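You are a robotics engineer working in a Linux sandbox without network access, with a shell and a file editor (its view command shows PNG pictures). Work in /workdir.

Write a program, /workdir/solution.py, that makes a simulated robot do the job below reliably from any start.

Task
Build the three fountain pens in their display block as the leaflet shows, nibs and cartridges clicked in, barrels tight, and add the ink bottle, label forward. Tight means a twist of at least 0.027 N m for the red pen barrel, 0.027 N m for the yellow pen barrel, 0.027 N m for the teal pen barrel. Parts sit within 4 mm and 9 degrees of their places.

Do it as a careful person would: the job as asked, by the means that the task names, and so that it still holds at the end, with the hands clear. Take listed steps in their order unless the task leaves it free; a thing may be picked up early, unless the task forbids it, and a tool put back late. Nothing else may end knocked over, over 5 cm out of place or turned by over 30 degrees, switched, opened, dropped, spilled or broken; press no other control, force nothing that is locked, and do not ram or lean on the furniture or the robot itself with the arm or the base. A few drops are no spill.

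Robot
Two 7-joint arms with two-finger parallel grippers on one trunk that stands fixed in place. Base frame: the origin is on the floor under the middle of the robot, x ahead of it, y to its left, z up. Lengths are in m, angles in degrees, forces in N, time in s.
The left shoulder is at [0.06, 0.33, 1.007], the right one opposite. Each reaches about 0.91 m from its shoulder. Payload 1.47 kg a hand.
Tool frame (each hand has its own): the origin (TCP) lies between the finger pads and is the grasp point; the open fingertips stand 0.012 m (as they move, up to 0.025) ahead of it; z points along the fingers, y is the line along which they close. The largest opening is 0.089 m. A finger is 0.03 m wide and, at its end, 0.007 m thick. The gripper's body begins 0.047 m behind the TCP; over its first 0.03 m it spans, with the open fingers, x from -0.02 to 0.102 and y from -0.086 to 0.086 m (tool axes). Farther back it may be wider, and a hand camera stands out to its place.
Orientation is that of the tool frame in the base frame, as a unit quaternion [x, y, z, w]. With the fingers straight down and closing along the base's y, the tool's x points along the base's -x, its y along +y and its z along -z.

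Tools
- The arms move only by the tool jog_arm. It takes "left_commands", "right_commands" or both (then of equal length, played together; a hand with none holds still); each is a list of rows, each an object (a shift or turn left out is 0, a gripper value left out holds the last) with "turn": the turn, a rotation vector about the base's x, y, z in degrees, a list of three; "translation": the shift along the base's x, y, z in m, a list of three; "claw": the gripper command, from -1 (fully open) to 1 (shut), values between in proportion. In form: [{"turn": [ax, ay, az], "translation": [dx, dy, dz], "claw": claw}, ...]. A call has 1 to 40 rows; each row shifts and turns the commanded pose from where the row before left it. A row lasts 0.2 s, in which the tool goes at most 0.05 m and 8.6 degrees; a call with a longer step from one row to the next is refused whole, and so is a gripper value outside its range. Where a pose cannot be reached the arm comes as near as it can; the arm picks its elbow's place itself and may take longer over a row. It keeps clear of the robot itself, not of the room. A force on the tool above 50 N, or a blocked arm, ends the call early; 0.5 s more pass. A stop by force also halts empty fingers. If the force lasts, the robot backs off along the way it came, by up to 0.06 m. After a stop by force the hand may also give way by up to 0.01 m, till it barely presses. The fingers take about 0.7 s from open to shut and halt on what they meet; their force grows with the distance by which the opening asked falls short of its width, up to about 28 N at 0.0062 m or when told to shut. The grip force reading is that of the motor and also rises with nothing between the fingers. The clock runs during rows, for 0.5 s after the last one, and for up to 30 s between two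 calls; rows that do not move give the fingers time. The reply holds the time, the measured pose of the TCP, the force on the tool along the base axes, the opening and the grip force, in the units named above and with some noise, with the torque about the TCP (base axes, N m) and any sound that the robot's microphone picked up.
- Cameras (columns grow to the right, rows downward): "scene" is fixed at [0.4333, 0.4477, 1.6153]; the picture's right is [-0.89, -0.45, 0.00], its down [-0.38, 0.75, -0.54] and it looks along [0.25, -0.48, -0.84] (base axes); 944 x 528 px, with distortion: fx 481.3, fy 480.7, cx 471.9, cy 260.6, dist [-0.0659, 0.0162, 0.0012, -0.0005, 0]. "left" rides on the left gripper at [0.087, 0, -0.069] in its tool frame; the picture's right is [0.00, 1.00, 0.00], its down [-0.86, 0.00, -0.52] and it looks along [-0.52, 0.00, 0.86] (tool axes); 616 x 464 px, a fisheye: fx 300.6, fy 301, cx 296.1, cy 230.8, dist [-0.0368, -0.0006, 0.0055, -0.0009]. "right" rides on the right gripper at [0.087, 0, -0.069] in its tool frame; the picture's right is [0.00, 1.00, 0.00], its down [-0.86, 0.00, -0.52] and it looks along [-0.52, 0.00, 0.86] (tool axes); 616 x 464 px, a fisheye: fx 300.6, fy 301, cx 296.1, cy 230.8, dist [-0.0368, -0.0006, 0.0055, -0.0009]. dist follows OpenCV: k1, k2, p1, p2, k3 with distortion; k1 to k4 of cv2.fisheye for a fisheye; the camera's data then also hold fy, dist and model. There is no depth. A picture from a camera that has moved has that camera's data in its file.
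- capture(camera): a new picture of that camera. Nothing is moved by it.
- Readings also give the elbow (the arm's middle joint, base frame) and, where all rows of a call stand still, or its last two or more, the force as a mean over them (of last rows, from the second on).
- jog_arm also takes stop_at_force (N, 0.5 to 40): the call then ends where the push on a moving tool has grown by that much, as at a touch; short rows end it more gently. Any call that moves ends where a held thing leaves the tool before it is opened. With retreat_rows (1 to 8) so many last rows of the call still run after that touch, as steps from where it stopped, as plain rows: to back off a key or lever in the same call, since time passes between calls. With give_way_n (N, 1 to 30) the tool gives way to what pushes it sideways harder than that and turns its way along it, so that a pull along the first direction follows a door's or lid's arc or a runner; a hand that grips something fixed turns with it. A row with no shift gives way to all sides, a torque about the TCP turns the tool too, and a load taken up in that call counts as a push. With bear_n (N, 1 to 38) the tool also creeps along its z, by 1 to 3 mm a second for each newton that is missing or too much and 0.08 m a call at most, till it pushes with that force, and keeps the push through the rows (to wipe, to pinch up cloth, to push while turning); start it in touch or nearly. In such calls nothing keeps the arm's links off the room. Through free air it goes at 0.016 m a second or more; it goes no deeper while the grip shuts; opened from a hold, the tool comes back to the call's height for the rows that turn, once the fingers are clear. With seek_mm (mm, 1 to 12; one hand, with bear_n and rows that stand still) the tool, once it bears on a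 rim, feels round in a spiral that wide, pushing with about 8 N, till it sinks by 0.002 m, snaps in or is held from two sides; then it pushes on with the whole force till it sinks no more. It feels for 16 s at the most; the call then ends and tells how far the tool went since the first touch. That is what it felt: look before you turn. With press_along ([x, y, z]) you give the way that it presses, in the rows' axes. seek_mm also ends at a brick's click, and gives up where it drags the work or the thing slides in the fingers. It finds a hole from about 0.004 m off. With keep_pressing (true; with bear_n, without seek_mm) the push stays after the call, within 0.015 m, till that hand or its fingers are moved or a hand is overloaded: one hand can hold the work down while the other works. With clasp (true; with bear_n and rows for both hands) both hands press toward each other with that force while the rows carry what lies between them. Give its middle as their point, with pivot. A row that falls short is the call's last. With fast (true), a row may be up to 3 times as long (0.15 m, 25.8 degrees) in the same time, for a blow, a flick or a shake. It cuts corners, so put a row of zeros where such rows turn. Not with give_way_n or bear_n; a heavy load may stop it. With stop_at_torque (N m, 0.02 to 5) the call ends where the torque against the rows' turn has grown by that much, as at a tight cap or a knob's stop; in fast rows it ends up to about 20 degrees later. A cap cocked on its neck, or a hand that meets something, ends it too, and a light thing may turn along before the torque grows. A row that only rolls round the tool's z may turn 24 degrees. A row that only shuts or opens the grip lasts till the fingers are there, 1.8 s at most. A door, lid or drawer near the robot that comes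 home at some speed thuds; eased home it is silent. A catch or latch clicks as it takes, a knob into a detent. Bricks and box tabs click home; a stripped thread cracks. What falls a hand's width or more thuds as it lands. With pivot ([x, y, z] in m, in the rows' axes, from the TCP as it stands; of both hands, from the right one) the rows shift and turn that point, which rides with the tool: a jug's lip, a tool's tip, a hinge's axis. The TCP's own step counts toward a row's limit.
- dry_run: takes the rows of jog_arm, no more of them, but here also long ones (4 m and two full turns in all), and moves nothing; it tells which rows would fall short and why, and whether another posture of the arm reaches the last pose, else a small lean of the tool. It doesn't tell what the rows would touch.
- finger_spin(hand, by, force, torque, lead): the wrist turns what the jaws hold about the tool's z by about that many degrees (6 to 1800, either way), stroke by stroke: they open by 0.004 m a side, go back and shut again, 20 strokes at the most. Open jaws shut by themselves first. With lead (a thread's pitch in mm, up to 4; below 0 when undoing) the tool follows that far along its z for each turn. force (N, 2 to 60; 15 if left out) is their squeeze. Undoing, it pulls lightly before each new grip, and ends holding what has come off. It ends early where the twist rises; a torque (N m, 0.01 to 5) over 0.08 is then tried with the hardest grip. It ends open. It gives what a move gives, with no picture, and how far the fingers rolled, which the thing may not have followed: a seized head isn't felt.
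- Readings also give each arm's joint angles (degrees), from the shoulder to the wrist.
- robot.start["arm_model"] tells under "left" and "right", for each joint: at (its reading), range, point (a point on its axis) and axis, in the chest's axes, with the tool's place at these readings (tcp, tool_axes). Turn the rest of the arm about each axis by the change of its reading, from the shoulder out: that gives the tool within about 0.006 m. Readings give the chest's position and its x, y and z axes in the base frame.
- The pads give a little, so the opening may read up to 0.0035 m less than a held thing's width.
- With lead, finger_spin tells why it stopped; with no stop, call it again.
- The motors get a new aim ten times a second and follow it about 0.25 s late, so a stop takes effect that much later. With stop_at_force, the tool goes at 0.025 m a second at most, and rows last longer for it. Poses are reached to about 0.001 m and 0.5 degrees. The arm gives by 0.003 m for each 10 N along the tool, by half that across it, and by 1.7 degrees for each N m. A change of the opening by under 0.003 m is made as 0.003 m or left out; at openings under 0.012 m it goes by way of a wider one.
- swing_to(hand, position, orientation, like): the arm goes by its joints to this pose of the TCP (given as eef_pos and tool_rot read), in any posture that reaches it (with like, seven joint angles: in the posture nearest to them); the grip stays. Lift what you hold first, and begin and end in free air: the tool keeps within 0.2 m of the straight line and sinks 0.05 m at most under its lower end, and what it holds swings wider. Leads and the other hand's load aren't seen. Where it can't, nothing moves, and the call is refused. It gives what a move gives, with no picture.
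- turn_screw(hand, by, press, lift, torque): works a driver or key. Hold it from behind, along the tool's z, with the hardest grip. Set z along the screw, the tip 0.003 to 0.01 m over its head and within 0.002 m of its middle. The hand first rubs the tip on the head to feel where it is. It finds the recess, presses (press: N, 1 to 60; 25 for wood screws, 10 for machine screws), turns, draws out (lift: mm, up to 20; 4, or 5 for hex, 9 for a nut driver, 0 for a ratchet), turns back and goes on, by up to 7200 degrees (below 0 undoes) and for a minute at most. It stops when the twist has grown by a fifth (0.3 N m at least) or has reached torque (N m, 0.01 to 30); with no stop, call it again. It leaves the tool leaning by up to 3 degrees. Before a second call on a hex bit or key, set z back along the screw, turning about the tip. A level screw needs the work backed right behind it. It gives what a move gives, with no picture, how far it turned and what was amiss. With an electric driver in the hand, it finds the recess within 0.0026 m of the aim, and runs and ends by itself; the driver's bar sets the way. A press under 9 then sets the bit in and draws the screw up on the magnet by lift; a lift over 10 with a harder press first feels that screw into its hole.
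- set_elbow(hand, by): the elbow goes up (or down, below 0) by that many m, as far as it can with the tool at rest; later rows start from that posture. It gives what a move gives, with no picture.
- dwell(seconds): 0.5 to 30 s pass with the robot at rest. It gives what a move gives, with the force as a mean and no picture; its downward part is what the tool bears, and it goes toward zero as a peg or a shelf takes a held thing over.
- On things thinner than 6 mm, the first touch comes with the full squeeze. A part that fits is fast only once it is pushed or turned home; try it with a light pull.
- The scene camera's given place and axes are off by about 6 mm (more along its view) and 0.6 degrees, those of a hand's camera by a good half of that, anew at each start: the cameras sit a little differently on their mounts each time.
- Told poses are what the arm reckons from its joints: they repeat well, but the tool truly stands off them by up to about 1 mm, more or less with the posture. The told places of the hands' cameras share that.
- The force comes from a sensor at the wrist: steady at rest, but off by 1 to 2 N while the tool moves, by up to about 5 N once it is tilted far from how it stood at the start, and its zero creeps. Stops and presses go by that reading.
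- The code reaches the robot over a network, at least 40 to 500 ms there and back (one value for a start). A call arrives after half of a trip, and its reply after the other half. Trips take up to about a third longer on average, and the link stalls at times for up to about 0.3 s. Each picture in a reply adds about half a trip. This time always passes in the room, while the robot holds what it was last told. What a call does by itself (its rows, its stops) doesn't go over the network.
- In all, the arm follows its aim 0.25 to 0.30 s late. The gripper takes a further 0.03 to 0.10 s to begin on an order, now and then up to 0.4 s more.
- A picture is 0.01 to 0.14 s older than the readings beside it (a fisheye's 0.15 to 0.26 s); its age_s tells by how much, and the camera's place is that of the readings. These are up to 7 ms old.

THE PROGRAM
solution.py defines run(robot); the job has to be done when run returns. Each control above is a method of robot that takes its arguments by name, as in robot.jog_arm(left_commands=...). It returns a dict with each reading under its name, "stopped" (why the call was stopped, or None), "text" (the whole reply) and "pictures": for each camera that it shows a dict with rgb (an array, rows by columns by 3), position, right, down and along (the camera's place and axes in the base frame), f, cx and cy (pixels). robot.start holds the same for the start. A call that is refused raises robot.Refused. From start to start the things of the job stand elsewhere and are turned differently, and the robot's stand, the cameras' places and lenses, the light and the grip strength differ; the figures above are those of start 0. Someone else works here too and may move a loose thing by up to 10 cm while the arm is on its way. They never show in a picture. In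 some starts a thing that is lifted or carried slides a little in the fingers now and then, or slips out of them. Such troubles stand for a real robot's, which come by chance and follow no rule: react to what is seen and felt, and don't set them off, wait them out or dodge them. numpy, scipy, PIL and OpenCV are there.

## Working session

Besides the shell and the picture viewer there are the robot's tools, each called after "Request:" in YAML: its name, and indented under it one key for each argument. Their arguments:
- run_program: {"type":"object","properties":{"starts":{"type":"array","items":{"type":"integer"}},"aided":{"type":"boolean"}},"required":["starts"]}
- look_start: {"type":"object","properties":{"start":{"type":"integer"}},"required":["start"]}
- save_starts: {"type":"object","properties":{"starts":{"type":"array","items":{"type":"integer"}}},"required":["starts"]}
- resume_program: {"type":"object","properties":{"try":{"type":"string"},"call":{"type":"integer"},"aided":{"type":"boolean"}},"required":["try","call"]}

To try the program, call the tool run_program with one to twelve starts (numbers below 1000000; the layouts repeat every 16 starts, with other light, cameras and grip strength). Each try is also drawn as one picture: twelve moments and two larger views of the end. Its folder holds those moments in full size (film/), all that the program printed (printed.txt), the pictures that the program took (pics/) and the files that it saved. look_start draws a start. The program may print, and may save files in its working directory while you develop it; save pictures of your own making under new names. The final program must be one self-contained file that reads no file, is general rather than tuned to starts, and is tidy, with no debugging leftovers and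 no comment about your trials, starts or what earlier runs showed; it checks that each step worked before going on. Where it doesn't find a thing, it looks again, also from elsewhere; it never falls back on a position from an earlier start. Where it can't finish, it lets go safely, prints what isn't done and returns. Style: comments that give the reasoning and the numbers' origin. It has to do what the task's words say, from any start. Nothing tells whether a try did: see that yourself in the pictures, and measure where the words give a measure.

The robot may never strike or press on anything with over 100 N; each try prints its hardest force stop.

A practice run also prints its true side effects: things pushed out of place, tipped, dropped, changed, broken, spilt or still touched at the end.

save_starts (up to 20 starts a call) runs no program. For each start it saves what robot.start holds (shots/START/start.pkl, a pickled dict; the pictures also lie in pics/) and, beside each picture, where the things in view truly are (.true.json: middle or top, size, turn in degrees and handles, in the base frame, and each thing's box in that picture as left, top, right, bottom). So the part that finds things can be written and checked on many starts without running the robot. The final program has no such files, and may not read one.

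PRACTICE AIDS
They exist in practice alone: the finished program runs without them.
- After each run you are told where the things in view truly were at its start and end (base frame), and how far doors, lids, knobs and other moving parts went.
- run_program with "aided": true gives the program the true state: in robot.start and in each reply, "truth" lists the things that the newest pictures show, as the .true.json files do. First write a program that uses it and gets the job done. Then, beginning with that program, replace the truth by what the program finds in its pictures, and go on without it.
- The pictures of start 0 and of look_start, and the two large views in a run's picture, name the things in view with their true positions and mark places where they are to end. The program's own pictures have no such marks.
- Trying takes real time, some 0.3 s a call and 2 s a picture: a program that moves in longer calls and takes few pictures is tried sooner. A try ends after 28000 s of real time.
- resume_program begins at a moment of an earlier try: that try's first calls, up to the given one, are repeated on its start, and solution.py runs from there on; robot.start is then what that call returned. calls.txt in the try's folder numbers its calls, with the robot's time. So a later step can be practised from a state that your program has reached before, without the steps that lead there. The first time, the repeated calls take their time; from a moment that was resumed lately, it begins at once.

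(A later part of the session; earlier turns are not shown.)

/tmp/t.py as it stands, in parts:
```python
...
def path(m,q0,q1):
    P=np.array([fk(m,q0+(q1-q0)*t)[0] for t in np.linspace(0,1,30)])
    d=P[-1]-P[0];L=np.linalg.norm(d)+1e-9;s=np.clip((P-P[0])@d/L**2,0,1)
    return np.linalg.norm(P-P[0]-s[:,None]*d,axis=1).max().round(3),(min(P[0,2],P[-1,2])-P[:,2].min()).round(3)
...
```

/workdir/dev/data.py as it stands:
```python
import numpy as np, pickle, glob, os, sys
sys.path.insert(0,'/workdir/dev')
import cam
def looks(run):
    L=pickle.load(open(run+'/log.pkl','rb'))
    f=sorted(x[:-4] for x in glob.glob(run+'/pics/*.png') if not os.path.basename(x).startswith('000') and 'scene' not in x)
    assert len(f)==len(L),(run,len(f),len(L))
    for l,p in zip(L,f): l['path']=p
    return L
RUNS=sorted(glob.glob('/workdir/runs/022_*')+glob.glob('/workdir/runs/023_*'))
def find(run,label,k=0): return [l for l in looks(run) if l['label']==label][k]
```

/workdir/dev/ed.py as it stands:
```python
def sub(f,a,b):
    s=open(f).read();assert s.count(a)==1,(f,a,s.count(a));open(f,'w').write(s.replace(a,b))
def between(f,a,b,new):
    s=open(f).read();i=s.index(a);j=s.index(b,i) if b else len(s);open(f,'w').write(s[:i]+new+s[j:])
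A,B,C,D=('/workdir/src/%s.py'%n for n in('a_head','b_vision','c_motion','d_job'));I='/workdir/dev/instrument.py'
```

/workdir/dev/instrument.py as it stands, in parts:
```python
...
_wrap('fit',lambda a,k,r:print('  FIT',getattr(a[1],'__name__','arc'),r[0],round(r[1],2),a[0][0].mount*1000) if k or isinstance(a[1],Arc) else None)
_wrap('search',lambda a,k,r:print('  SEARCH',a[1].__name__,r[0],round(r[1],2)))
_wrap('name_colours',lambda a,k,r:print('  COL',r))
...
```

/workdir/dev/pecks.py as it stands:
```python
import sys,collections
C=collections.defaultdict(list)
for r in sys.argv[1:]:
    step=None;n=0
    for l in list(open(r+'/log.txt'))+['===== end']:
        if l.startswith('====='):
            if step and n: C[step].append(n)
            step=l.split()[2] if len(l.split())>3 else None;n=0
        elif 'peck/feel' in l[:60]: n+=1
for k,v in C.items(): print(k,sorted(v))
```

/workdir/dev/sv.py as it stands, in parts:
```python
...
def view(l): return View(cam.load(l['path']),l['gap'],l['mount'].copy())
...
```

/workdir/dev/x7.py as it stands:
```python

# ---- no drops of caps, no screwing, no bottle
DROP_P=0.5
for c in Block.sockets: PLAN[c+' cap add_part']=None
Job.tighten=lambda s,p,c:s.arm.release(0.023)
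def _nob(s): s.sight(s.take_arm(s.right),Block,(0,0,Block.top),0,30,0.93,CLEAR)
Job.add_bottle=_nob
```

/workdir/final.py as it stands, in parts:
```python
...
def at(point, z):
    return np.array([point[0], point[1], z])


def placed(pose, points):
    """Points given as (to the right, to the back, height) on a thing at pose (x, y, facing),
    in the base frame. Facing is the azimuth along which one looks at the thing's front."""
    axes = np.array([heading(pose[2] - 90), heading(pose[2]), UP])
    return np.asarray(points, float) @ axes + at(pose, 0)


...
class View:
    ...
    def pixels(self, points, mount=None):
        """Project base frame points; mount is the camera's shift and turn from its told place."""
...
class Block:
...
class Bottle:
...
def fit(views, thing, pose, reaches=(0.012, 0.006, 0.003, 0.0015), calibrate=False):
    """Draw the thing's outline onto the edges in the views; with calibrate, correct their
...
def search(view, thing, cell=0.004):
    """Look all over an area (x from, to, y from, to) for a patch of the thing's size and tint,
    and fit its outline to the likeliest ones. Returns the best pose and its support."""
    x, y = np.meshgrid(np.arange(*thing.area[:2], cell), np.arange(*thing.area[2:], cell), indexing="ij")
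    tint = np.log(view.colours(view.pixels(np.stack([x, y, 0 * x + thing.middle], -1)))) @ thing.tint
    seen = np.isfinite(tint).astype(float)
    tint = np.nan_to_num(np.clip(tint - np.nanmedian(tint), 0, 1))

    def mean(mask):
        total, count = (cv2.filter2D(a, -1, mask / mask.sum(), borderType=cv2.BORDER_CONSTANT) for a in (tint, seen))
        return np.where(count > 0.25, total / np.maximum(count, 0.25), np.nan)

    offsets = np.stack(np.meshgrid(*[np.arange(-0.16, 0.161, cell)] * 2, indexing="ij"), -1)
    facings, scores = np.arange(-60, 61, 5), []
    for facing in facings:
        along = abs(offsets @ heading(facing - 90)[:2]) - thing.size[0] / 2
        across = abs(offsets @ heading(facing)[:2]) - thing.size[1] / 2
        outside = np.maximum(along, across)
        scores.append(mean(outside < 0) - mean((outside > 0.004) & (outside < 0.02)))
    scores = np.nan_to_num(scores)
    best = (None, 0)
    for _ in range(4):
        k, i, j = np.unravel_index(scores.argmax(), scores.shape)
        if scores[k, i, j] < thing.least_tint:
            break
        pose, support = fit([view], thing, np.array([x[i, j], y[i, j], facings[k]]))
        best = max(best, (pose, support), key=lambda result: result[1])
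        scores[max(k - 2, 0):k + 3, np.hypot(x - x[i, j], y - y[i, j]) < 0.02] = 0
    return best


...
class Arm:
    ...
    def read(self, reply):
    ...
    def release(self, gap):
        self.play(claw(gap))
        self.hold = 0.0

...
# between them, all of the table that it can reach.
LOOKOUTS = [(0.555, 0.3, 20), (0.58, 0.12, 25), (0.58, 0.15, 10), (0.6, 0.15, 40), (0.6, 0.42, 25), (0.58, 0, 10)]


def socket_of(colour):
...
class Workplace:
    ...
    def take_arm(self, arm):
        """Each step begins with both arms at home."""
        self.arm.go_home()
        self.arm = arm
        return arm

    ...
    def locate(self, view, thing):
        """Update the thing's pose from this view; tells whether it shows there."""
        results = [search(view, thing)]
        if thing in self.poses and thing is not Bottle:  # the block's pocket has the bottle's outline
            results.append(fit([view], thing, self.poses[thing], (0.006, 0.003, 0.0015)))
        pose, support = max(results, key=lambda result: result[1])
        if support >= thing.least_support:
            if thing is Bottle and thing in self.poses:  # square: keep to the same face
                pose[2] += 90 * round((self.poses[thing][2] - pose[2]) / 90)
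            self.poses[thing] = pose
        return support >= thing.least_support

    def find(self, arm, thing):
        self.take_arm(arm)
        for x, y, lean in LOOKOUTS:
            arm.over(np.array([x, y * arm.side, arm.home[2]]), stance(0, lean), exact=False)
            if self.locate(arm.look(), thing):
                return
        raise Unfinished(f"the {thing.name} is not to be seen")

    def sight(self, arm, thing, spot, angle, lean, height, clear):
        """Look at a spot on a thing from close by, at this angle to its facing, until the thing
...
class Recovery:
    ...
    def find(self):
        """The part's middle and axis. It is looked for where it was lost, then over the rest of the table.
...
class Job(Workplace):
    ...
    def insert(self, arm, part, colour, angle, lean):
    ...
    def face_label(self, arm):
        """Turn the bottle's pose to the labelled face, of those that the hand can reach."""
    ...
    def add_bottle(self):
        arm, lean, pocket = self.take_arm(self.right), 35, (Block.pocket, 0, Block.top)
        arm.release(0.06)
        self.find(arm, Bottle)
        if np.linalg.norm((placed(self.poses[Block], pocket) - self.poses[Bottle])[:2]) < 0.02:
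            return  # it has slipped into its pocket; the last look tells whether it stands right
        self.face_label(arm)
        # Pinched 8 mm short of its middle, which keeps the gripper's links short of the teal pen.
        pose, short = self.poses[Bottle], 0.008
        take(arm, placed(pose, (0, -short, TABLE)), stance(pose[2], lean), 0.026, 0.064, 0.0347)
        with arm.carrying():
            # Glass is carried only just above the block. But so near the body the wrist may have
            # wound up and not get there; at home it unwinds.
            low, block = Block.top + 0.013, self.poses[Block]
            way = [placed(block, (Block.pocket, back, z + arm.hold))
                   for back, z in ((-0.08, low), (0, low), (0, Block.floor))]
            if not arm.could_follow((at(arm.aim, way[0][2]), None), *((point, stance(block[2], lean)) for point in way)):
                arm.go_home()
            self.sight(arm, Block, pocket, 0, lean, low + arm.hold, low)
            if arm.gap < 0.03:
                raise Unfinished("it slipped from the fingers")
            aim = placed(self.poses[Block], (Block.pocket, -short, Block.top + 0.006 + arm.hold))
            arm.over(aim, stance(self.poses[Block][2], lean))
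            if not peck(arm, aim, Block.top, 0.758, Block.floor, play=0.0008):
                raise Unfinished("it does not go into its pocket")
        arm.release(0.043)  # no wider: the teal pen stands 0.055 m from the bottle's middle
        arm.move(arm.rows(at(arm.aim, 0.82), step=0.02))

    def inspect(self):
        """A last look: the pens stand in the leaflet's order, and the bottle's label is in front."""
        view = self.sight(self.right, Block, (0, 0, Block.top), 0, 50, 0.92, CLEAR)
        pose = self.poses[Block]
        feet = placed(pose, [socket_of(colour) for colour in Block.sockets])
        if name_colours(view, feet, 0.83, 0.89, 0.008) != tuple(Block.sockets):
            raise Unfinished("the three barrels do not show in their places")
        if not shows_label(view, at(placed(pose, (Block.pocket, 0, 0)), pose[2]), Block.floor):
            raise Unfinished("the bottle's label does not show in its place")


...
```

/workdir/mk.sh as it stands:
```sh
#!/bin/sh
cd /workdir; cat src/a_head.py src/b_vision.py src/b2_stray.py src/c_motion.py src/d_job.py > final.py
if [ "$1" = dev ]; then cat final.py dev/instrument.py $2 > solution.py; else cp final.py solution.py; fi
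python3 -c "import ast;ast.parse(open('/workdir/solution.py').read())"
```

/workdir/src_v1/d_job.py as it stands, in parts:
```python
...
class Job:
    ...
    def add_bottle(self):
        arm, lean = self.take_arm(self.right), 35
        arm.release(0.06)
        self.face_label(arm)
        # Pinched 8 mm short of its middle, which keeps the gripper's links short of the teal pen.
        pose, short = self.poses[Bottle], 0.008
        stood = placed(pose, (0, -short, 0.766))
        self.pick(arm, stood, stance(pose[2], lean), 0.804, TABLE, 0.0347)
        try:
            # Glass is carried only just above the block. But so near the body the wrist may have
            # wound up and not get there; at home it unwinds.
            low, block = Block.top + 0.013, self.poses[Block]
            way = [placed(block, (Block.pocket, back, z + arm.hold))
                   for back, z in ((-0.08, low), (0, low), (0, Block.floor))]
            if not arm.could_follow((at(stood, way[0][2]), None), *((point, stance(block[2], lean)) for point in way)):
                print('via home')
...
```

```bash
cd /workdir; for d in runs/049_*; do echo $d; grep -n "RIM" -A2 $d/log.txt | cut -c1-170 | grep -v "^--" | grep feel; grep "LOC" $d/log.txt | sed 's/.*LOC [0-9]* //; s/True.*err//' | tr '\n' ';' | cut -c1-1600; echo; done; python3 dev/pecks.py runs/049_*; grep "insert/peck/feel\|=====" runs/049_start8/log.txt | head -20 | cut -c1-150
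```

```text
runs/049_start2
279-add_part/fetch/insert/feel r 490.9 p [0.6599 0.0823 0.8773] foot 0.8290 e [-0.1 -0.3  7. ] F [-0.1, 0.0, 1.1] M [-0.04, -0.01, 0.03] g 0.0159 27.1 q [30 36  6 89 -6 2
351-add_part/fetch/insert/feel r 666.9 p [0.6819 0.0273 0.8767] foot 0.8290 e [0.2 0.4 7. ] F [-0.3, -0.1, 1.0] M [-0.04, -0.05, 0.02] g 0.0156 27.7 q [28 34  2 92 -2 24 
432-add_part/fetch/insert/feel r 868.9 p [ 0.7003 -0.0287  0.8704] foot 0.8224 e [ 0.1 -0.5  0.4] F [-0.2, -0.4, 0.7] M [-0.08, -0.12, 0.01] g 0.0159 27.3 q [26 33  0 96 
SteppedRack  [-5.3 -3.5  0.6];Block  [-1.9 -7.2  0.7];SteppedRack  [-2.1  0.9  0.6];SteppedRack  [-2.2  0.8  0.7];FlatRack  [ 0.1  1.9 -0.1];Block  [0.5 1.3 0.4];FlatRack  [ 0.5  0.3 -0. ];SteppedRack  [-0.9  0.8  0.8];Block  [-0.1  1.1  0.7];Block  [ 1.  -0.1  0.4];FlatRack  [ 1.2 -0.2 -0.1];SteppedRack  [-1.   0.6  0.5];Block  [0.3 1.3 0.7];Block  [0.5 1.6 0.8];SteppedRack  [-4.8 -9.4  0.7];SteppedRack  [-0.8  0.6  0.5];SteppedRack  [-0.9  0.3  0.5];Block  [0.4 1.8 0.7];Block  [0.8 1.3 0.8];SteppedRack  [-3.4 -5.5  0.5];SteppedRack  [-1.6  1.5  0.9];SteppedRack  [-1.3  1.4  0.8];Block  [-0.3  1.3  0.8];SteppedRack  [-1.   1.5  0.5];Block  [0.2 1.2 0.7];SteppedRack  [-1.2  1.5  1. ];Block  [0.3 1.8 0.7];FlatRack  [ 0.7  0.1 -0.2];Block  [1.1 0.1 0.4];FlatRack  [ 0.6  0.1 -0.1];Block  [1.5 0.1 0.4];FlatRack  [ 0.7  0.  -0.1];Block  [ 1.2 -0.1  0.4];FlatRack  [ 0.9 -0.2 -0.1];Block  [1.1 0.1 0.4];Block  [1.1 0.7 0.7];FlatRack  [ 0.7 -0.1 -0.1];Block  [1.3 0.2 0.4];Block  [0.5 1.  0.7];FlatRack  [ 1.1 -0.  -0.1];Block  [1.4 0.3 0.4];Block  [1.2 0.2 0.4];Bottle  [ -1.2   1.7 -90.9];Bottle  [-0.3 -0.1 -1.3];Block  [1.5 0.2 0.3];Block  [1.  0.4 0.3];

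runs/049_start8
269-add_part/fetch/insert/feel r 461.3 p [0.6624 0.0668 0.8765] foot 0.8290 e [0.2 0.  7. ] F [0.1, 0.2, 0.4] M [-0.01, 0.05, 0.0] g 0.0158 27.8 q [28 35  6 91 -7 24  4] 
344-add_part/fetch/insert/feel r 642.3 p [0.6861 0.0122 0.877 ] foot 0.8290 e [-0.1  0.4  7. ] F [0.8, 0.2, 0.2] M [-0.03, 0.12, 0.02] g 0.0155 28.1 q [27 33  2 94 -3 23 
416-add_part/fetch/insert/feel r 819.6 p [ 0.7086 -0.0411  0.8773] foot 0.8290 e [ 0.  -0.1  7. ] F [1.0, -0.2, 0.2] M [0.03, 0.1, 0.02] g 0.0158 28.2 q [24 32  0 95  0 2
SteppedRack  [ 2.1 -2.4 -0.1];Block  [ 3.7 -9.8  0.4];SteppedRack  [-1.3 -2.2 -0.5];FlatRack  [-2.3 -3.2 -0.6];Block  [-2.5 -2.   0.4];FlatRack  [-0.  -0.6 -0.1];SteppedRack  [-1.4 -0.7 -0.1];Block  [-1.1 -0.6  0.4];Block  [0.4 0.1 0.5];FlatRack  [ 1.1 -0.9 -0.1];SteppedRack  [-0.3 -1.  -0.6];Block  [-1.1 -1.   0.4];Block  [-1.4 -0.2  0.4];SteppedRack  [ 1.7 -4.1 -0.3];SteppedRack  [-0.2 -1.8 -0.6];Block  [-1.4 -0.5  0.4];Block  [-1.2 -0.9  0.4];SteppedRack  [-0.4 -0.   0. ];SteppedRack  [-1.5 -0.2  0.1];Block  [-1.2 -0.6  0.4];SteppedRack  [-1.5 -0.7 -0.1];Block  [-1.1 -0.6  0.4];SteppedRack  [-1.9 -1.1  0.1];Block  [-1.6 -0.5  0.4];FlatRack  [ 0.4 -0.8 -0.2];Block  [ 0.8 -0.3  0.5];FlatRack  [ 0.4 -1.  -0.1];Block  [ 0.5 -0.2  0.5];FlatRack  [ 0.5 -1.2  0.3];Block  [ 0.3 -0.2  0.5];FlatRack  [ 0.5 -0.8  0.3];Block  [ 0.9 -0.2  0.5];Block  [-1.2 -1.4  0.3];FlatRack  [ 0.4 -0.6  0.3];Block  [ 0.7 -0.1  0.5];Block  [-1.1 -0.7  0.3];FlatRack  [ 0.5 -0.7  0.3];Block  [ 0.7 -0.   0.5];Block  [ 0.6 -0.1  0.5];Bottle  [ -2.4   1.8 -90.1];Bottle  [-0.2  0.3  0.5];Block  [ 0.4 -0.1  0.4];Block  [-0.   0.2  0.4];

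cap [1, 1, 1, 1, 1, 1]
nib [1, 1, 1, 1, 1, 1]
cartridge [1, 1, 2, 2, 2, 2]
barrel [1, 1, 1, 1, 1, 1]
bottle [1, 1]
===== rack of caps and nibs survey
===== rack of barrels and cartridges survey
===== teal cap add_part
===== yellow cap add_part
===== red cap add_part
===== teal nib add_part
===== yellow nib add_part
===== red nib add_part
===== red cartridge add_part
===== yellow cartridge add_part
===== teal cartridge add_part
===== red barrel add_part
add_part/fetch/insert/peck/feel r 459.2 p [0.6602 0.0675 0.8819] foot 0.8344 e [ 0.1  0.1 -0.6] F [0.4, 0.4, -0.3] M [-0.04, 0.07, -0.01] g 0.0158 27.
===== yellow barrel add_part
add_part/fetch/insert/peck/feel r 640.1 p [0.6848 0.0127 0.8826] foot 0.8346 e [ 0.   0.5 -0.4] F [0.8, -0.1, -0.4] M [0.02, 0.1, 0.04] g 0.0155 27.6 
===== teal barrel add_part
add_part/fetch/insert/peck/feel r 817.3 p [ 0.71   -0.0417  0.883 ] foot 0.8347 e [ 0.   0.1 -0.3] F [1.1, 0.2, -0.6] M [-0.01, 0.13, 0.01] g 0.0158 2
===== ink bottle add_bottle
===== last look inspect
```

```bash
cd /workdir; ls runs/049_start2 runs/049_start2/film | head -30; ls dev; grep -n "screw_down" runs/049_start2/log.txt | sed -n '34,50p' | cut -c1-210
```

```text
runs/049_start2:
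calls.txt
film
film.png
log.pkl
log.txt
pics
printed.txt
solution.py

runs/049_start2/film:
00_0s.png
01_38s.png
02_75s.png
03_114s.png
04_174s.png
05_249s.png
06_346s.png
07_478s.png
08_665s.png
09_785s.png
10_920s.png
11_1063s.png
aided1.py
cam.py
data.py
ed.py
endst.py
exp1.py
exp2.py
exp3.py
exp4.py
exp5.py
exp6.py
feet.py
gather.py
gather2.py
head.py
ik.py
instrument.py
kin.py
lib.py
mont.py
notes.sh
pecks.py
snap.py
stats.py
sv.py
t1.py
t10.py
t11.py
t12.py
t13.py
t14.py
t15.py
t16.py
t17.py
t18.py
t2.py
t20.py
t21.py
t22.py
t23.py
t24.py
t25.py
t26.py
t3.py
t30.py
t4.py
t5.py
t6.py
t7.py
t8.py
t9.py
trk.py
tw.py
vt.py
x1.py
x2.py
x3.py
x4.py
x5.py
x6.py
x7.py
x8.py
x9.py
321:add_part/tighten/screw_down l 609.7 p [0.6565 0.0836 0.8611] foot 0.8611 e [-0.3  0.2 -0.2] F [-0.8, -0.8, -0.3] M [0.11, -0.08, 0.0] g 0.0284 0.1 q [ 16  28  19 104 -73  47 108]  
322:add_part/tighten/screw_down l 613.9 p [0.6569 0.0838 0.8607] foot 0.8607 e [ 0.1  0.5 -0.2] F [0.8, -0.1, -0.2] M [-0.02, 0.0, -0.04] g 0.0156 10.5 q [-49  71  78 106 -51  32 -32]  
323:add_part/tighten/screw_down l 615.5 p [0.6569 0.0838 0.8607] foot 0.8607 e [ 0.1  0.5 -0.2] F [0.9, -0.2, 0.0] M [-0.01, -0.02, -0.02] g 0.0281 0.1 q [-49  71  78 106 -51  32 -32]  
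324:add_part/tighten/screw_down l 618.6 p [0.6569 0.0827 0.8622] foot 0.8622 e [ 0.1 -0.6  1.2] F [-0.2, -0.5, -0.6] M [0.09, -0.06, 0.0] g 0.0281 0.1 q [ 14  28  20 104 -73  47 108]  
325:add_part/tighten/screw_down l 622.7 p [0.6567 0.084  0.8599] foot 0.8599 e [-0.1  0.7 -0.7] F [0.6, 0.1, -0.4] M [0.09, -0.01, 0.03] g 0.0156 11.1 q [-49  70  78 107 -51  32 -32]  
326:add_part/tighten/screw_down l 624.3 p [0.6567 0.0838 0.8599] foot 0.8599 e [-0.1  0.4 -0.7] F [0.9, -0.9, -0.4] M [0.05, -0.03, -0.01] g 0.0281 0.0 q [-49  71  78 106 -51  32 -32]  
327:add_part/tighten/screw_down l 627.5 p [0.6566 0.0829 0.8604] foot 0.8604 e [-0.2 -0.5 -0.6] F [-0.2, -0.4, -0.7] M [0.06, -0.05, -0.01] g 0.0281 0.1 q [ 16  28  19 104 -73  47 109]  
328:add_part/tighten/screw_down l 631.6 p [0.6567 0.0835 0.8608] foot 0.8608 e [-0.1  0.2  0.2] F [0.8, 0.7, 0.5] M [0.08, -0.07, 0.05] g 0.0156 13.6 q [-49  70  78 106 -51  32 -32]  
329:add_part/tighten/screw_down l 633.2 p [0.6568 0.0835 0.8607] foot 0.8607 e [0.  0.2 0.1] F [0.7, -0.5, -0.3] M [0.01, -0.03, -0.01] g 0.0281 0.1 q [-49  70  78 106 -51  32 -32]  
330:add_part/tighten/screw_down l 635.5 p [0.6566 0.0837 0.8608] foot 0.8608 e [-0.2  0.4  0.2] F [1.1, -0.4, 0.9] M [0.06, 0.02, -0.05] g 0.0159 13.7 q [-49  68  76 109 -53  28 -26]  
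331:add_part/tighten/screw_down/release l 636.5 p [0.6565 0.084  0.8607] foot 0.8607 e [-0.3  0.7  0.1] F [1.2, -0.4, 0.2] M [0.06, 0.03, -0.05] g 0.0284 0.1 q [-49  68  76 109 -53  28 -26]  
360:add_part/tighten/screw_down l 683.4 p [0.6786 0.0279 0.8663] foot 0.8663 e [0.2 0.  0.3] F [-0.1, -0.3, -0.2] M [0.05, -0.02, -0.01] g 0.0284 0.2 q [ 82  52 -60  99   8  26  60]  
361:add_part/tighten/screw_down l 687.5 p [0.6785 0.0279 0.8651] foot 0.8651 e [ 0.  -0.  -0.5] F [1.0, -0.6, -0.3] M [0.03, -0.02, -0.04] g 0.0156 8.1 q [-34  62  68  98 -28  28 -46]  
362:add_part/tighten/screw_down l 689.1 p [0.6785 0.0279 0.8651] foot 0.8651 e [ 0.  -0.  -0.5] F [1.0, -0.6, -0.4] M [0.02, -0.01, -0.04] g 0.0281 0.0 q [-34  62  68  98 -28  28 -46]  
363:add_part/tighten/screw_down l 692.3 p [0.6786 0.0282 0.8656] foot 0.8656 e [0.2 0.3 0.1] F [0.3, -0.7, -0.2] M [0.08, 0.03, 0.03] g 0.0281 0.0 q [ 82  53 -60  99   7  25  60]  
364:add_part/tighten/screw_down l 696.6 p [0.6783 0.028  0.865 ] foot 0.8650 e [-0.2  0.1 -0.2] F [0.6, 0.0, 0.1] M [0.11, -0.01, 0.0] g 0.0156 8.2 q [-35  62  69  98 -31  29 -45]  
365:add_part/tighten/screw_down l 698.2 p [0.6783 0.028  0.865 ] foot 0.8650 e [-0.2  0.1 -0.2] F [0.6, -0.5, 0.1] M [0.07, -0.04, 0.03] g 0.0281 0.0 q [-35  62  69  98 -31  29 -45]  
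```

```bash
cd /workdir; cat dev/endst.py dev/tw.py | head -50; python3 dev/endst.py runs/037_* runs/049_* 2>&1 | tail -24 | cut -c1-200
```

```text
import pickle,sys,numpy as np
for f in sys.argv[1:]:
    L=pickle.load(open(f+'/log.pkl','rb'));t=L[-1]['truth'];b=t['pen display block'];a=np.radians(b['yaw']);u=np.array([np.cos(a),np.sin(a)]);v=np.array([-u[1],u[0]])
    s=''
    for c,k in (('red',-.09),('yellow',-.03),('teal',.03)):
        for p in ('pen cap','pen barrel'):
            x=t[c+' '+p];d=np.array(x['centre'][:2])-b['centre'][:2]
            s+=' %s(%+.0f,%+.0f t%s y%+.0f)'%(c[0]+p[4],(d@u-k)*1000,d@v*1000,x.get('tilt',0),x['yaw']-b['yaw'] if 'cap' in p else 0)
    print(f[5:],s)
import sys,re,numpy as np
# prints wound-released twist per stroke for each tighten step
for f in sys.argv[1:]:
    step=None;prev=None;out=[]
    for l in open(f+'/log.txt'):
        if l.startswith('====='):
            if out: print(f[5:],step,' '.join(out))
            step=l.strip()[6:];out=[]
        elif 'screw_down' in l.split(' ')[0]:
            m=re.search(r' ([lr]) [\d.]+ p .*M \[([-\d.]+), ([-\d.]+), ([-\d.]+)\] g ([\d.]+) ([\d.]+)',l)
            g=float(m[5]);mz=float(m[4])
            if prev and prev[0]<0.02 and g>0.02: out.append('%d/%.0f'%(round((prev[1]-mz)*100),prev[2]))
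            prev=(g,mz,float(m[6]))
        elif l.startswith('NOTE'): out.append('|')
    if out: print(f[5:],step,' '.join(out))
037_start49  rc(-0,-0 t0 y+0) rb(+0,+1 t0 y+0) yc(-1,-1 t0 y+1) yb(-1,+0 t0 y+0) tc(-1,-2 t0 y-2) tb(-1,-1 t0 y+0)
037_start55  rc(+0,-1 t0 y+0) rb(-0,+0 t0 y+0) yc(-1,-0 t0 y+0) yb(+0,+1 t0 y+0) tc(+0,-2 t0 y-2) tb(-0,-1 t0 y+0)
037_start56  rc(+1,-2 t0 y+1) rb(+0,-0 t0 y+0) yc(-0,-2 t0 y-1) yb(+0,-1 t0 y+0) tc(-0,-2 t0 y+1) tb(-0,-0 t0 y+0)
037_start64  rc(+0,-3 t0 y+1) rb(-0,-2 t0 y+0) yc(+0,-3 t0 y+1) yb(+0,-1 t0 y+0) tc(+0,-2 t0 y-2) tb(+0,-1 t0 y+0)
037_start65  rc(+1,-1 t0 y-3) rb(+1,-0 t0 y+0) yc(-0,-2 t0 y+4) yb(+0,-1 t0 y+0) tc(+0,-2 t0 y-2) tb(+0,-1 t0 y+0)
037_start66  rc(+1,-1 t0 y-1) rb(+1,-0 t0 y+0) yc(+0,-2 t0 y+2) yb(+0,+1 t0 y+0) tc(+1,-1 t0 y+1) tb(+0,+0 t0 y+0)
037_start67  rc(+1,-2 t0 y-1) rb(+1,+1 t0 y+0) yc(+1,-2 t0 y+0) yb(+346,-180 t0 y+0) tc(+0,-2 t0 y+1) tb(+0,+0 t0 y+0)
037_start68  rc(-0,-1 t0 y+2) rb(-1,+1 t0 y+0) yc(-0,-1 t0 y+3) yb(-0,-0 t0 y+0) tc(+0,-3 t0 y-1) tb(+0,-2 t0 y+0)
037_start69  rc(-1,-1 t0 y+1) rb(-0,+0 t0 y+0) yc(+1,-1 t0 y+2) yb(+407,+26 t0 y+0) tc(+0,-2 t0 y+0) tb(+227,+35 t0 y+0)
037_start70  rc(-1,-2 t0 y+0) rb(-0,-0 t0 y+0) yc(-93,+104 t90 y+114) yb(+299,+139 t0 y+0) tc(+0,-2 t0 y-1) tb(-0,-0 t0 y+0)
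049_start2  rc(+1,-1 t0 y+5) rb(+0,+0 t0 y+0) yc(+0,-2 t0 y+2) yb(+1,-1 t0 y+0) tc(+1,-1 t0 y+1) tb(+0,+0 t0 y+0)
049_start8  rc(+0,-3 t0 y-1) rb(+1,-2 t0 y+0) yc(+1,-2 t0 y+1) yb(+0,-1 t0 y+0) tc(+1,-3 t0 y+1) tb(+0,-1 t0 y+0)
```

```bash
cd /workdir; python3 - <<'E'
exec(open('/workdir/dev/sv.py').read())
from PIL import Image
rows=[]
for r in ('046_start2','046_start4','046_start5'):
    L=looks('/workdir/runs/'+r);row=[]
    k=[i for i,l in enumerate(L) if l['truth'].get('square ink bottle',{}).get('tilt',0)>45]
    for i in [k[0]-2]+k[:3]:
        l=L[i];v=view(l);t=l['truth']['square ink bottle'];p=np.clip(v.pixels(np.array(t['centre'])).astype(int),0,[615,463]);h=90
        im=np.pad(v.lens['rgb'],((h,h),(h,h),(0,0)))[p[1]:p[1]+2*h,p[0]:p[0]+2*h];row.append(cv2.resize(im,None,fx=2,fy=2,interpolation=cv2.INTER_CUBIC))
        print(r,i,l['label'],t['centre'],t['yaw'],t['tilt'])
    rows.append(np.hstack(row))
Image.fromarray(np.vstack(rows)).save('/tmp/a.png')
E
```

```text
046_start2 7 add_bottle/find [0.581, -0.23, 0.77] -47.0 0
046_start2 9 add_bottle/find [0.635, -0.225, 0.757] 125.0 90
046_start2 10 add_bottle/face_label/sight [0.635, -0.225, 0.757] 125.0 90
046_start2 11 add_bottle/find [0.636, -0.226, 0.757] 125.0 90
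046_start4 7 add_bottle/find [0.574, -0.187, 0.77] -55.0 0
046_start4 9 add_bottle/find [0.606, -0.192, 0.757] -70.0 90
046_start4 10 add_bottle/face_label/sight [0.606, -0.192, 0.757] -70.0 90
046_start4 11 add_bottle/face_label/sight [0.606, -0.192, 0.757] -70.0 90
046_start5 9 add_bottle/face_label/sight [0.575, -0.245, 0.77] -49.0 0
046_start5 11 add_bottle/find [0.689, -0.145, 0.757] -69.0 90
046_start5 12 add_bottle/find [0.689, -0.145, 0.757] -69.0 90
046_start5 13  [0.689, -0.145, 0.757] -69.0 90
```

View /tmp/a.png

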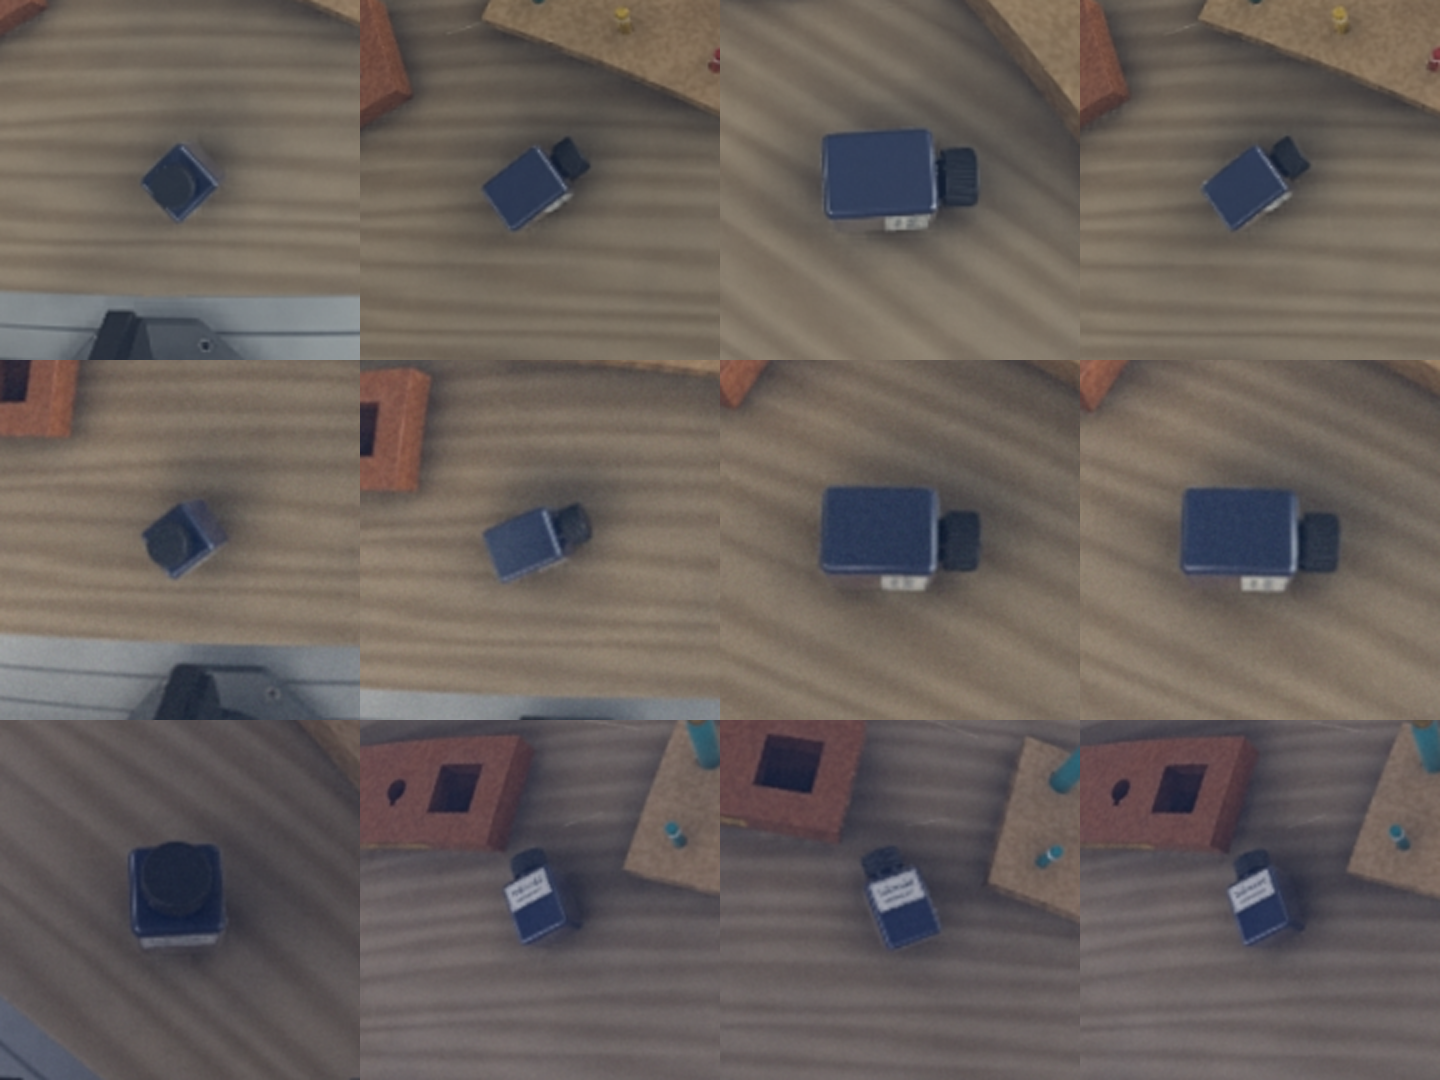

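```bash
cd /workdir; cat > dev/t31.py <<'E'
exec(open('/workdir/dev/sv.py').read())
import collections
S=collections.defaultdict(list)
for r in sorted(glob.glob('/workdir/runs/046_*')+glob.glob('/workdir/runs/037_*')+glob.glob('/workdir/runs/049_*')+glob.glob('/workdir/runs/032_*')):
    try: L=looks(r)
    except Exception as e: continue
    for l in L:
        if l.get('thing')!='Bottle' or 'square ink bottle' not in l['truth']: continue
        t=l['truth']['square ink bottle'];b=l['truth']['pen display block'];v=view(l)
        k=l['label'].split('/')[-1]
        bp=np.array([*b['centre'][:2],b['yaw']+90]);pk=placed(bp,(Block.pocket,0,0))
        if np.linalg.norm(pk[:2]-t['centre'][:2])<0.02: continue
        best=max(fit([v],Bottle,np.array([pk[0]+dx,pk[1]+dy,bp[2]]))[1] for dx,dy in ((0,0),(-0.006,0),(0.003,0)))
        S['pocket',k].append(best)
        if t['tilt']>45:
            a=Bottle.area;Bottle.area=(t['centre'][0]-0.05,t['centre'][0]+0.05,t['centre'][1]-0.05,t['centre'][1]+0.05)
            S['lying',k].append(search(v,Bottle)[1]);Bottle.area=a
        else: S['upright',k].append(fit([v],Bottle,np.array([*t['centre'][:2],t['yaw']+90]))[1])
for k,v in sorted(S.items()): print(k,len(v),np.percentile(v,[0,10,50,90,100]).round(2))
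E
python3 dev/t31.py
```

```text
('lying', 'find') 18 [0.38 0.38 0.69 0.72 0.74]
('lying', 'sight') 22 [0.   0.21 0.51 0.59 0.6 ]
('pocket', 'find') 57 [0.9  0.97 0.99 1.   1.  ]
('pocket', 'sight') 64 [0.   0.   0.96 1.   1.  ]
('upright', 'find') 39 [0.47 0.6  0.71 0.77 0.79]
('upright', 'sight') 42 [0.4  0.52 0.65 0.72 0.85]
```

```bash
cd /workdir; for d in runs/045_* runs/049_* runs/046_*; do echo -n "$d $(grep -c '^add_bottle/go_home' $d/log.txt); "; done; echo; sed -n '/===== ink bottle/,$p' runs/049_start2/log.txt | cut -c1-200; sed -n '/===== ink bottle/,$p' runs/032_start56/log.txt | cut -c1-260 | head -24
```

```text
runs/045_start75 0; runs/045_start76 0; runs/045_start77 0; runs/045_start78 0; runs/045_start79 0; runs/045_start80 0; runs/045_start81 0; runs/045_start82 0; runs/045_start83 0; runs/045_start84 0; runs/049_start2 0; runs/049_start8 0; runs/046_start0 0; runs/046_start1 0; runs/046_start2 0; runs/046_start3 0; runs/046_start4 0; runs/046_start5 0; runs/046_start6 0; runs/046_start7 0; 
===== ink bottle add_bottle
add_bottle/take_arm/go_home r 1025.9 p [ 0.5548 -0.2998  0.9948] foot 0.9948 e [-0.2  0.2 -0.2] F [-0.6, -0.4, 0.5] M [0.07, -0.09, 0.03] g 0.0281 0.2 q [ 35 -11 -29 125 -10  45  11]  
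add_bottle/release r 1029.2 p [ 0.5551 -0.2998  0.9953] foot 0.9953 e [0. 0. 0.] F [-0.4, -0.4, 0.5] M [0.07, -0.07, 0.05] g 0.06 0.0 q [  2 -10   1 125  -1  45   5]  
add_bottle/find r 1030.1 p [ 0.5551 -0.2998  0.9953] foot 0.9953 e [0.1 0.2 0. ] F [-0.4, -0.5, 0.5] M [0.08, -0.07, 0.04] g 0.06 0.0 q [  2 -10   1 125  -1  45   5]  
  SEARCH Bottle [  0.5798  -0.2283 -47.8871] 0.72
  LOC 56 Bottle True [  0.5798  -0.2283 -47.8871] err [ -1.2   1.7 -90.9]
add_bottle/face_label/sight/stand_off r 1034.5 p [ 0.5124 -0.2896  0.8594] foot 0.8594 e [-0.4 -0.7 -0.6] F [-0.4, -0.2, 0.3] M [-0.04, -0.09, 0.02] g 0.06 0.1 q [ 30  -8 -29 147  57  22 -92]  
  SEARCH Bottle [ 0.5807 -0.2301 41.7062] 0.82
  LOC 57 Bottle True [ 0.5807 -0.2301 41.7062] err [-0.3 -0.1 -1.3]
  LABEL True
add_bottle/take r 1037.7 p [ 0.5757 -0.2355  0.8101] foot 0.8101 e [ 1.  -0.   0.1] F [-0.4, 0.1, 0.4] M [-0.07, -0.08, 0.01] g 0.06 0.1 q [  31   13  -23  132   80   23 -104]  
add_bottle/take/feel r 1040.7 p [ 0.5752 -0.2356  0.766 ] foot 0.7660 e [ 0.2 -0.1 -0. ] F [-0.4, 0.1, 0.4] M [-0.06, -0.08, 0.01] g 0.06 0.1 q [  29   20  -20  130   92   23 -116]  
add_bottle/take r 1042.5 p [ 0.5753 -0.2357  0.7661] foot 0.7661 e [ 0.3 -0.3  0.1] F [-0.2, 0.1, 0.4] M [-0.07, -0.06, 0.02] g 0.0348 28.3 q [  29   20  -20  130   92   23 -116]  
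add_bottle/sight/stand_off r 1044.7 p [ 0.6501 -0.108   0.8112] foot 0.7851 e [ 0.3 -0.1  0.1] F [-0.5, -0.1, -0.5] M [-0.01, -0.08, 0.02] g 0.0348 27.6 q [ 50  30 -25 114  68   7 -55]  
  SEARCH Block [ 0.6905 -0.0008 21.2917] 0.82
  LOC 58 Block True [ 0.6905 -0.0008 21.2917] err [1.5 0.2 0.3]
add_bottle r 1047.5 p [ 0.7132 -0.0818  0.8044] foot 0.7783 e [-0.7  1.   0.3] F [-0.5, -0.2, -0.4] M [-0.01, -0.08, 0.03] g 0.0348 28.3 q [ 49  42 -28  99  60  14 -44]  
add_bottle/peck/peck/feel r 1050.1 p [ 0.7136 -0.0827  0.7761] foot 0.7500 e [-0.1 -0.2 -0. ] F [-0.4, -0.4, 0.4] M [0.01, -0.08, 0.05] g 0.0348 28.0 q [ 45  45 -24  97  63  11 -48] STOP 
add_bottle/release r 1051.1 p [ 0.7136 -0.0826  0.7761] foot 0.7500 e [-0.1 -0.1  0.5] F [-0.3, -0.2, 0.4] M [0.0, -0.06, 0.05] g 0.0432 0.1 q [ 45  45 -24  97  63  11 -48]  
add_bottle r 1052.3 p [ 0.714  -0.083   0.8209] foot 0.8209 e [ 0.3 -0.5  0.9] F [-0.3, -0.4, 0.4] M [0.01, -0.07, 0.04] g 0.0432 0.0 q [ 49  41 -30  99  57  15 -41]  
===== last look inspect
inspect/sight/stand_off r 1055.0 p [ 0.5416 -0.0585  0.9204] foot 0.9204 e [-0.5  0.1  0.4] F [-0.2, -0.4, 0.6] M [-0.03, -0.02, 0.09] g 0.0432 0.1 q [ 70   4 -28 142  47 -19 -30]  
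  SEARCH Block [ 0.69   -0.0006 21.347 ] 0.8
  LOC 59 Block True [ 0.69   -0.0006 21.347 ] err [1.  0.4 0.3]
  COL ('red', 'yellow', 'teal')
  LABEL True
go_home r 1059.9 p [ 0.5552 -0.2999  0.9953] foot 0.9953 e [0.2 0.1 0.3] F [-0.5, -0.4, 0.6] M [0.07, -0.07, 0.03] g 0.0432 0.1 q [ 109   27 -114  123   33   52  -20]  
Done.
===== ink bottle add_bottle
add_bottle/release r 643.2 p [ 0.7091 -0.0415  0.9143] foot 0.9143 e [-0.4  0.1 -0.4] F [-0.2, -0.8, 0.0] M [0.09, -0.01, 0.05] g 0.0603 0.1 q [  6  28  16 105 -40   4  32]  
add_bottle/face_label/find/go_home r 647.1 p [ 0.555  -0.2995  0.9946] foot 0.9946 e [ 0.   0.5 -0.4] F [-0.4, -0.6, -0.2] M [0.1, -0.04, 0.01] g 0.0603 0.1 q [-24 -11  26 125   6  45  -1]  
add_bottle/face_label/find r 647.9 p [ 0.555  -0.2995  0.9945] foot 0.9945 e [ 0.   0.5 -0.5] F [-0.3, -0.6, -0.2] M [0.09, -0.04, 0.0] g 0.0603 0.0 q [-24 -11  26 125   6  45  -1]  
  SEARCH Bottle [  0.5583  -0.0776 -44.5992] 0.66
  LOC 43 Bottle True [  0.5583  -0.0776 -44.5992] err [ -1.7   3.4 -89.6]
add_bottle/face_label/sight/stand_off r 651.5 p [ 0.4948 -0.1417  0.8593] foot 0.8593 e [-0.   0.2 -0.7] F [-0.4, -0.4, 0.0] M [0.03, -0.03, -0.03] g 0.0603 0.1 q [  9  -4  16 146  67  13 -82]  
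  SEARCH Bottle [  0.5587  -0.08   -45.47  ] 0.81
  LOC 44 Bottle True [ 0.5587 -0.08   44.53  ] err [-1.3  1.  -0.5]
  LABEL True
add_bottle/pick r 654.5 p [ 0.5532 -0.0846  0.8104] foot 0.8104 e [0.2 1.  0.4] F [-0.4, -0.3, 0.0] M [0.03, -0.04, -0.03] g 0.0603 0.0 q [  6  17  25 130  70   2 -85]  
add_bottle/pick/feel r 657.7 p [ 0.5531 -0.0854  0.7657] foot 0.7657 e [ 0.  -0.1 -0.3] F [0.0, -0.5, -0.7] M [0.07, -0.02, -0.01] g 0.0603 0.1 q [  -5   30   40  120  103   -8 -125]  
add_bottle/pick r 659.0 p [ 0.5532 -0.0855  0.7662] foot 0.7662 e [ 0.2 -0.1  0.2] F [-0.3, -0.1, -0.1] M [0.04, -0.03, -0.03] g 0.0348 27.9 q [  -5   30   40  121  102   -8 -125]  
add_bottle/go_home r 661.3 p [ 0.5526 -0.0857  0.9942] foot 0.9680 e [ -2.4 214.3  -0.8] F [-0.4, -0.1, -0.5] M [0.04, -0.07, -0.06] g 0.0 23.0 q [ -34   47   95   94  121  -57 -158] STOP ['heard: thud', 'stopped in row 9 (right hand): the held thing left the 
NOTE UNFINISHED ink bottle add_bottle stopped in row 9 (right hand): the held thing left the tool; the commanded pose is now the measured one
add_bottle/sight/stand_off r 668.5 p [ 0.6529 -0.1276  0.8499] foot 0.8237 e [-0.3  0.  -0.1] F [-0.3, -0.5, 0.2] M [0.06, -0.03, 0.0] g 0.0 23.5 q [ 10  21  10 122   6   3 -13]  
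  SEARCH Block [ 0.6968 -0.0147 24.2073] 0.72
  LOC 45 Block True [ 0.6968 -0.0147 24.2073] err [0.8 0.3 0.2]
NOTE UNFINISHED ink bottle add_bottle it slipped from the fingers
ink bottle: it slipped from the fingers
release l 669.9 p [0.5548 0.2997 0.9948] foot 0.9948 e [ 0.2  0.2 -0.7] F [0.2, 0.3, -0.4] M [-0.04, 0.01, 0.0] g 0.0357 0.1 q [-28 -11  30 125   7  45  -2]  
release r 671.0 p [ 0.6534 -0.1279  0.8497] foot 0.8235 e [ 0.5 -0.3 -0.2] F [-0.4, -0.4, 0.0] M [0.05, -0.06, -0.01] g 0.0299 0.1 q [  9  21  10 122   6   3 -13]  
go_home r 673.9 p [ 0.5556 -0.3     0.9952] foot 0.9952 e [ 0.6 -0.   0.2] F [-0.2, -0.3, -0.3] M [0.05, -0.05, -0.01] g 0.0299 0.0 q [  2 -10   2 125  -1  44   5]  
add_bottle/release r 674.9 p [ 0.5553 -0.3004  0.9953] foot 0.9953 e [ 0.1 -0.4  0.2] F [-0.2, -0.4, -0.2] M [0.08, -0.04, -0.01] g 0.06 0.0 q [  2 -10   2 125  -1  44   5]  
```

```bash
cd /workdir; python3 - <<'E'
import sys;sys.path.insert(0,'dev')
from ed import *
sub(B,'''    and fit its outline to the likeliest ones. Returns the best pose and its support."""''',
'''    and fit its outline to the likeliest ones. Returns their poses, each with its support."""''')
sub(B,'''    scores = np.nan_to_num(scores)
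    best = (None, 0)
''','''    scores, results = np.nan_to_num(scores), []
''')
sub(B,'''        pose, support = fit([view], thing, np.array([x[i, j], y[i, j], facings[k]]))
        best = max(best, (pose, support), key=lambda result: result[1])
''','''        results.append(fit([view], thing, np.array([x[i, j], y[i, j], facings[k]])))
''')
sub(B,'''< 0.02] = 0
    return best
''','''< 0.02] = 0
    return results
''')
between(D,'''        results = [search(view, thing)]''','''        if support >= thing.least_support:''','''        results = search(view, thing)
        if thing is Bottle:  # the block's pocket is as dark and has the same outline
            pocket = placed(self.poses[Block], POCKET)
            results = [result for result in results if np.linalg.norm((result[0] - pocket)[:2]) > 0.02]
        elif thing in self.poses:
            results.append(fit([view], thing, self.poses[thing], (0.006, 0.003, 0.0015)))
        pose, support = max(results, key=lambda result: result[1], default=(None, 0))
''')
sub(D,'''(0.58, 0, 10)]
''','''(0.58, 0, 10)]
POCKET = (Block.pocket, 0, Block.top)
''')
between(D,'''        arm, lean, pocket = self.take_arm(self.right)''','''        self.face_label(arm)''','''        arm, lean = self.take_arm(self.right), 35
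        arm.release(0.06)
        try:
            self.find(arm, Bottle)
        except Unfinished:
            return self.inspect()  # it may have slipped into its pocket
''')
sub(D,"self.sight(arm, Block, pocket, 0, lean, low + arm.hold, low)","self.sight(arm, Block, POCKET, 0, lean, low + arm.hold, low)")
sub(D,"at(placed(pose, (Block.pocket, 0, 0)), pose[2])","at(placed(pose, POCKET), pose[2])")
sub(I,"print('  SEARCH',a[1].__name__,r[0],round(r[1],2))","print('  SEARCH',a[1].__name__,[(p,round(s,2)) for p,s in r])")
E
./mk.sh dev "dev/x2.py dev/x7.py"
```

```text
(no output)
```

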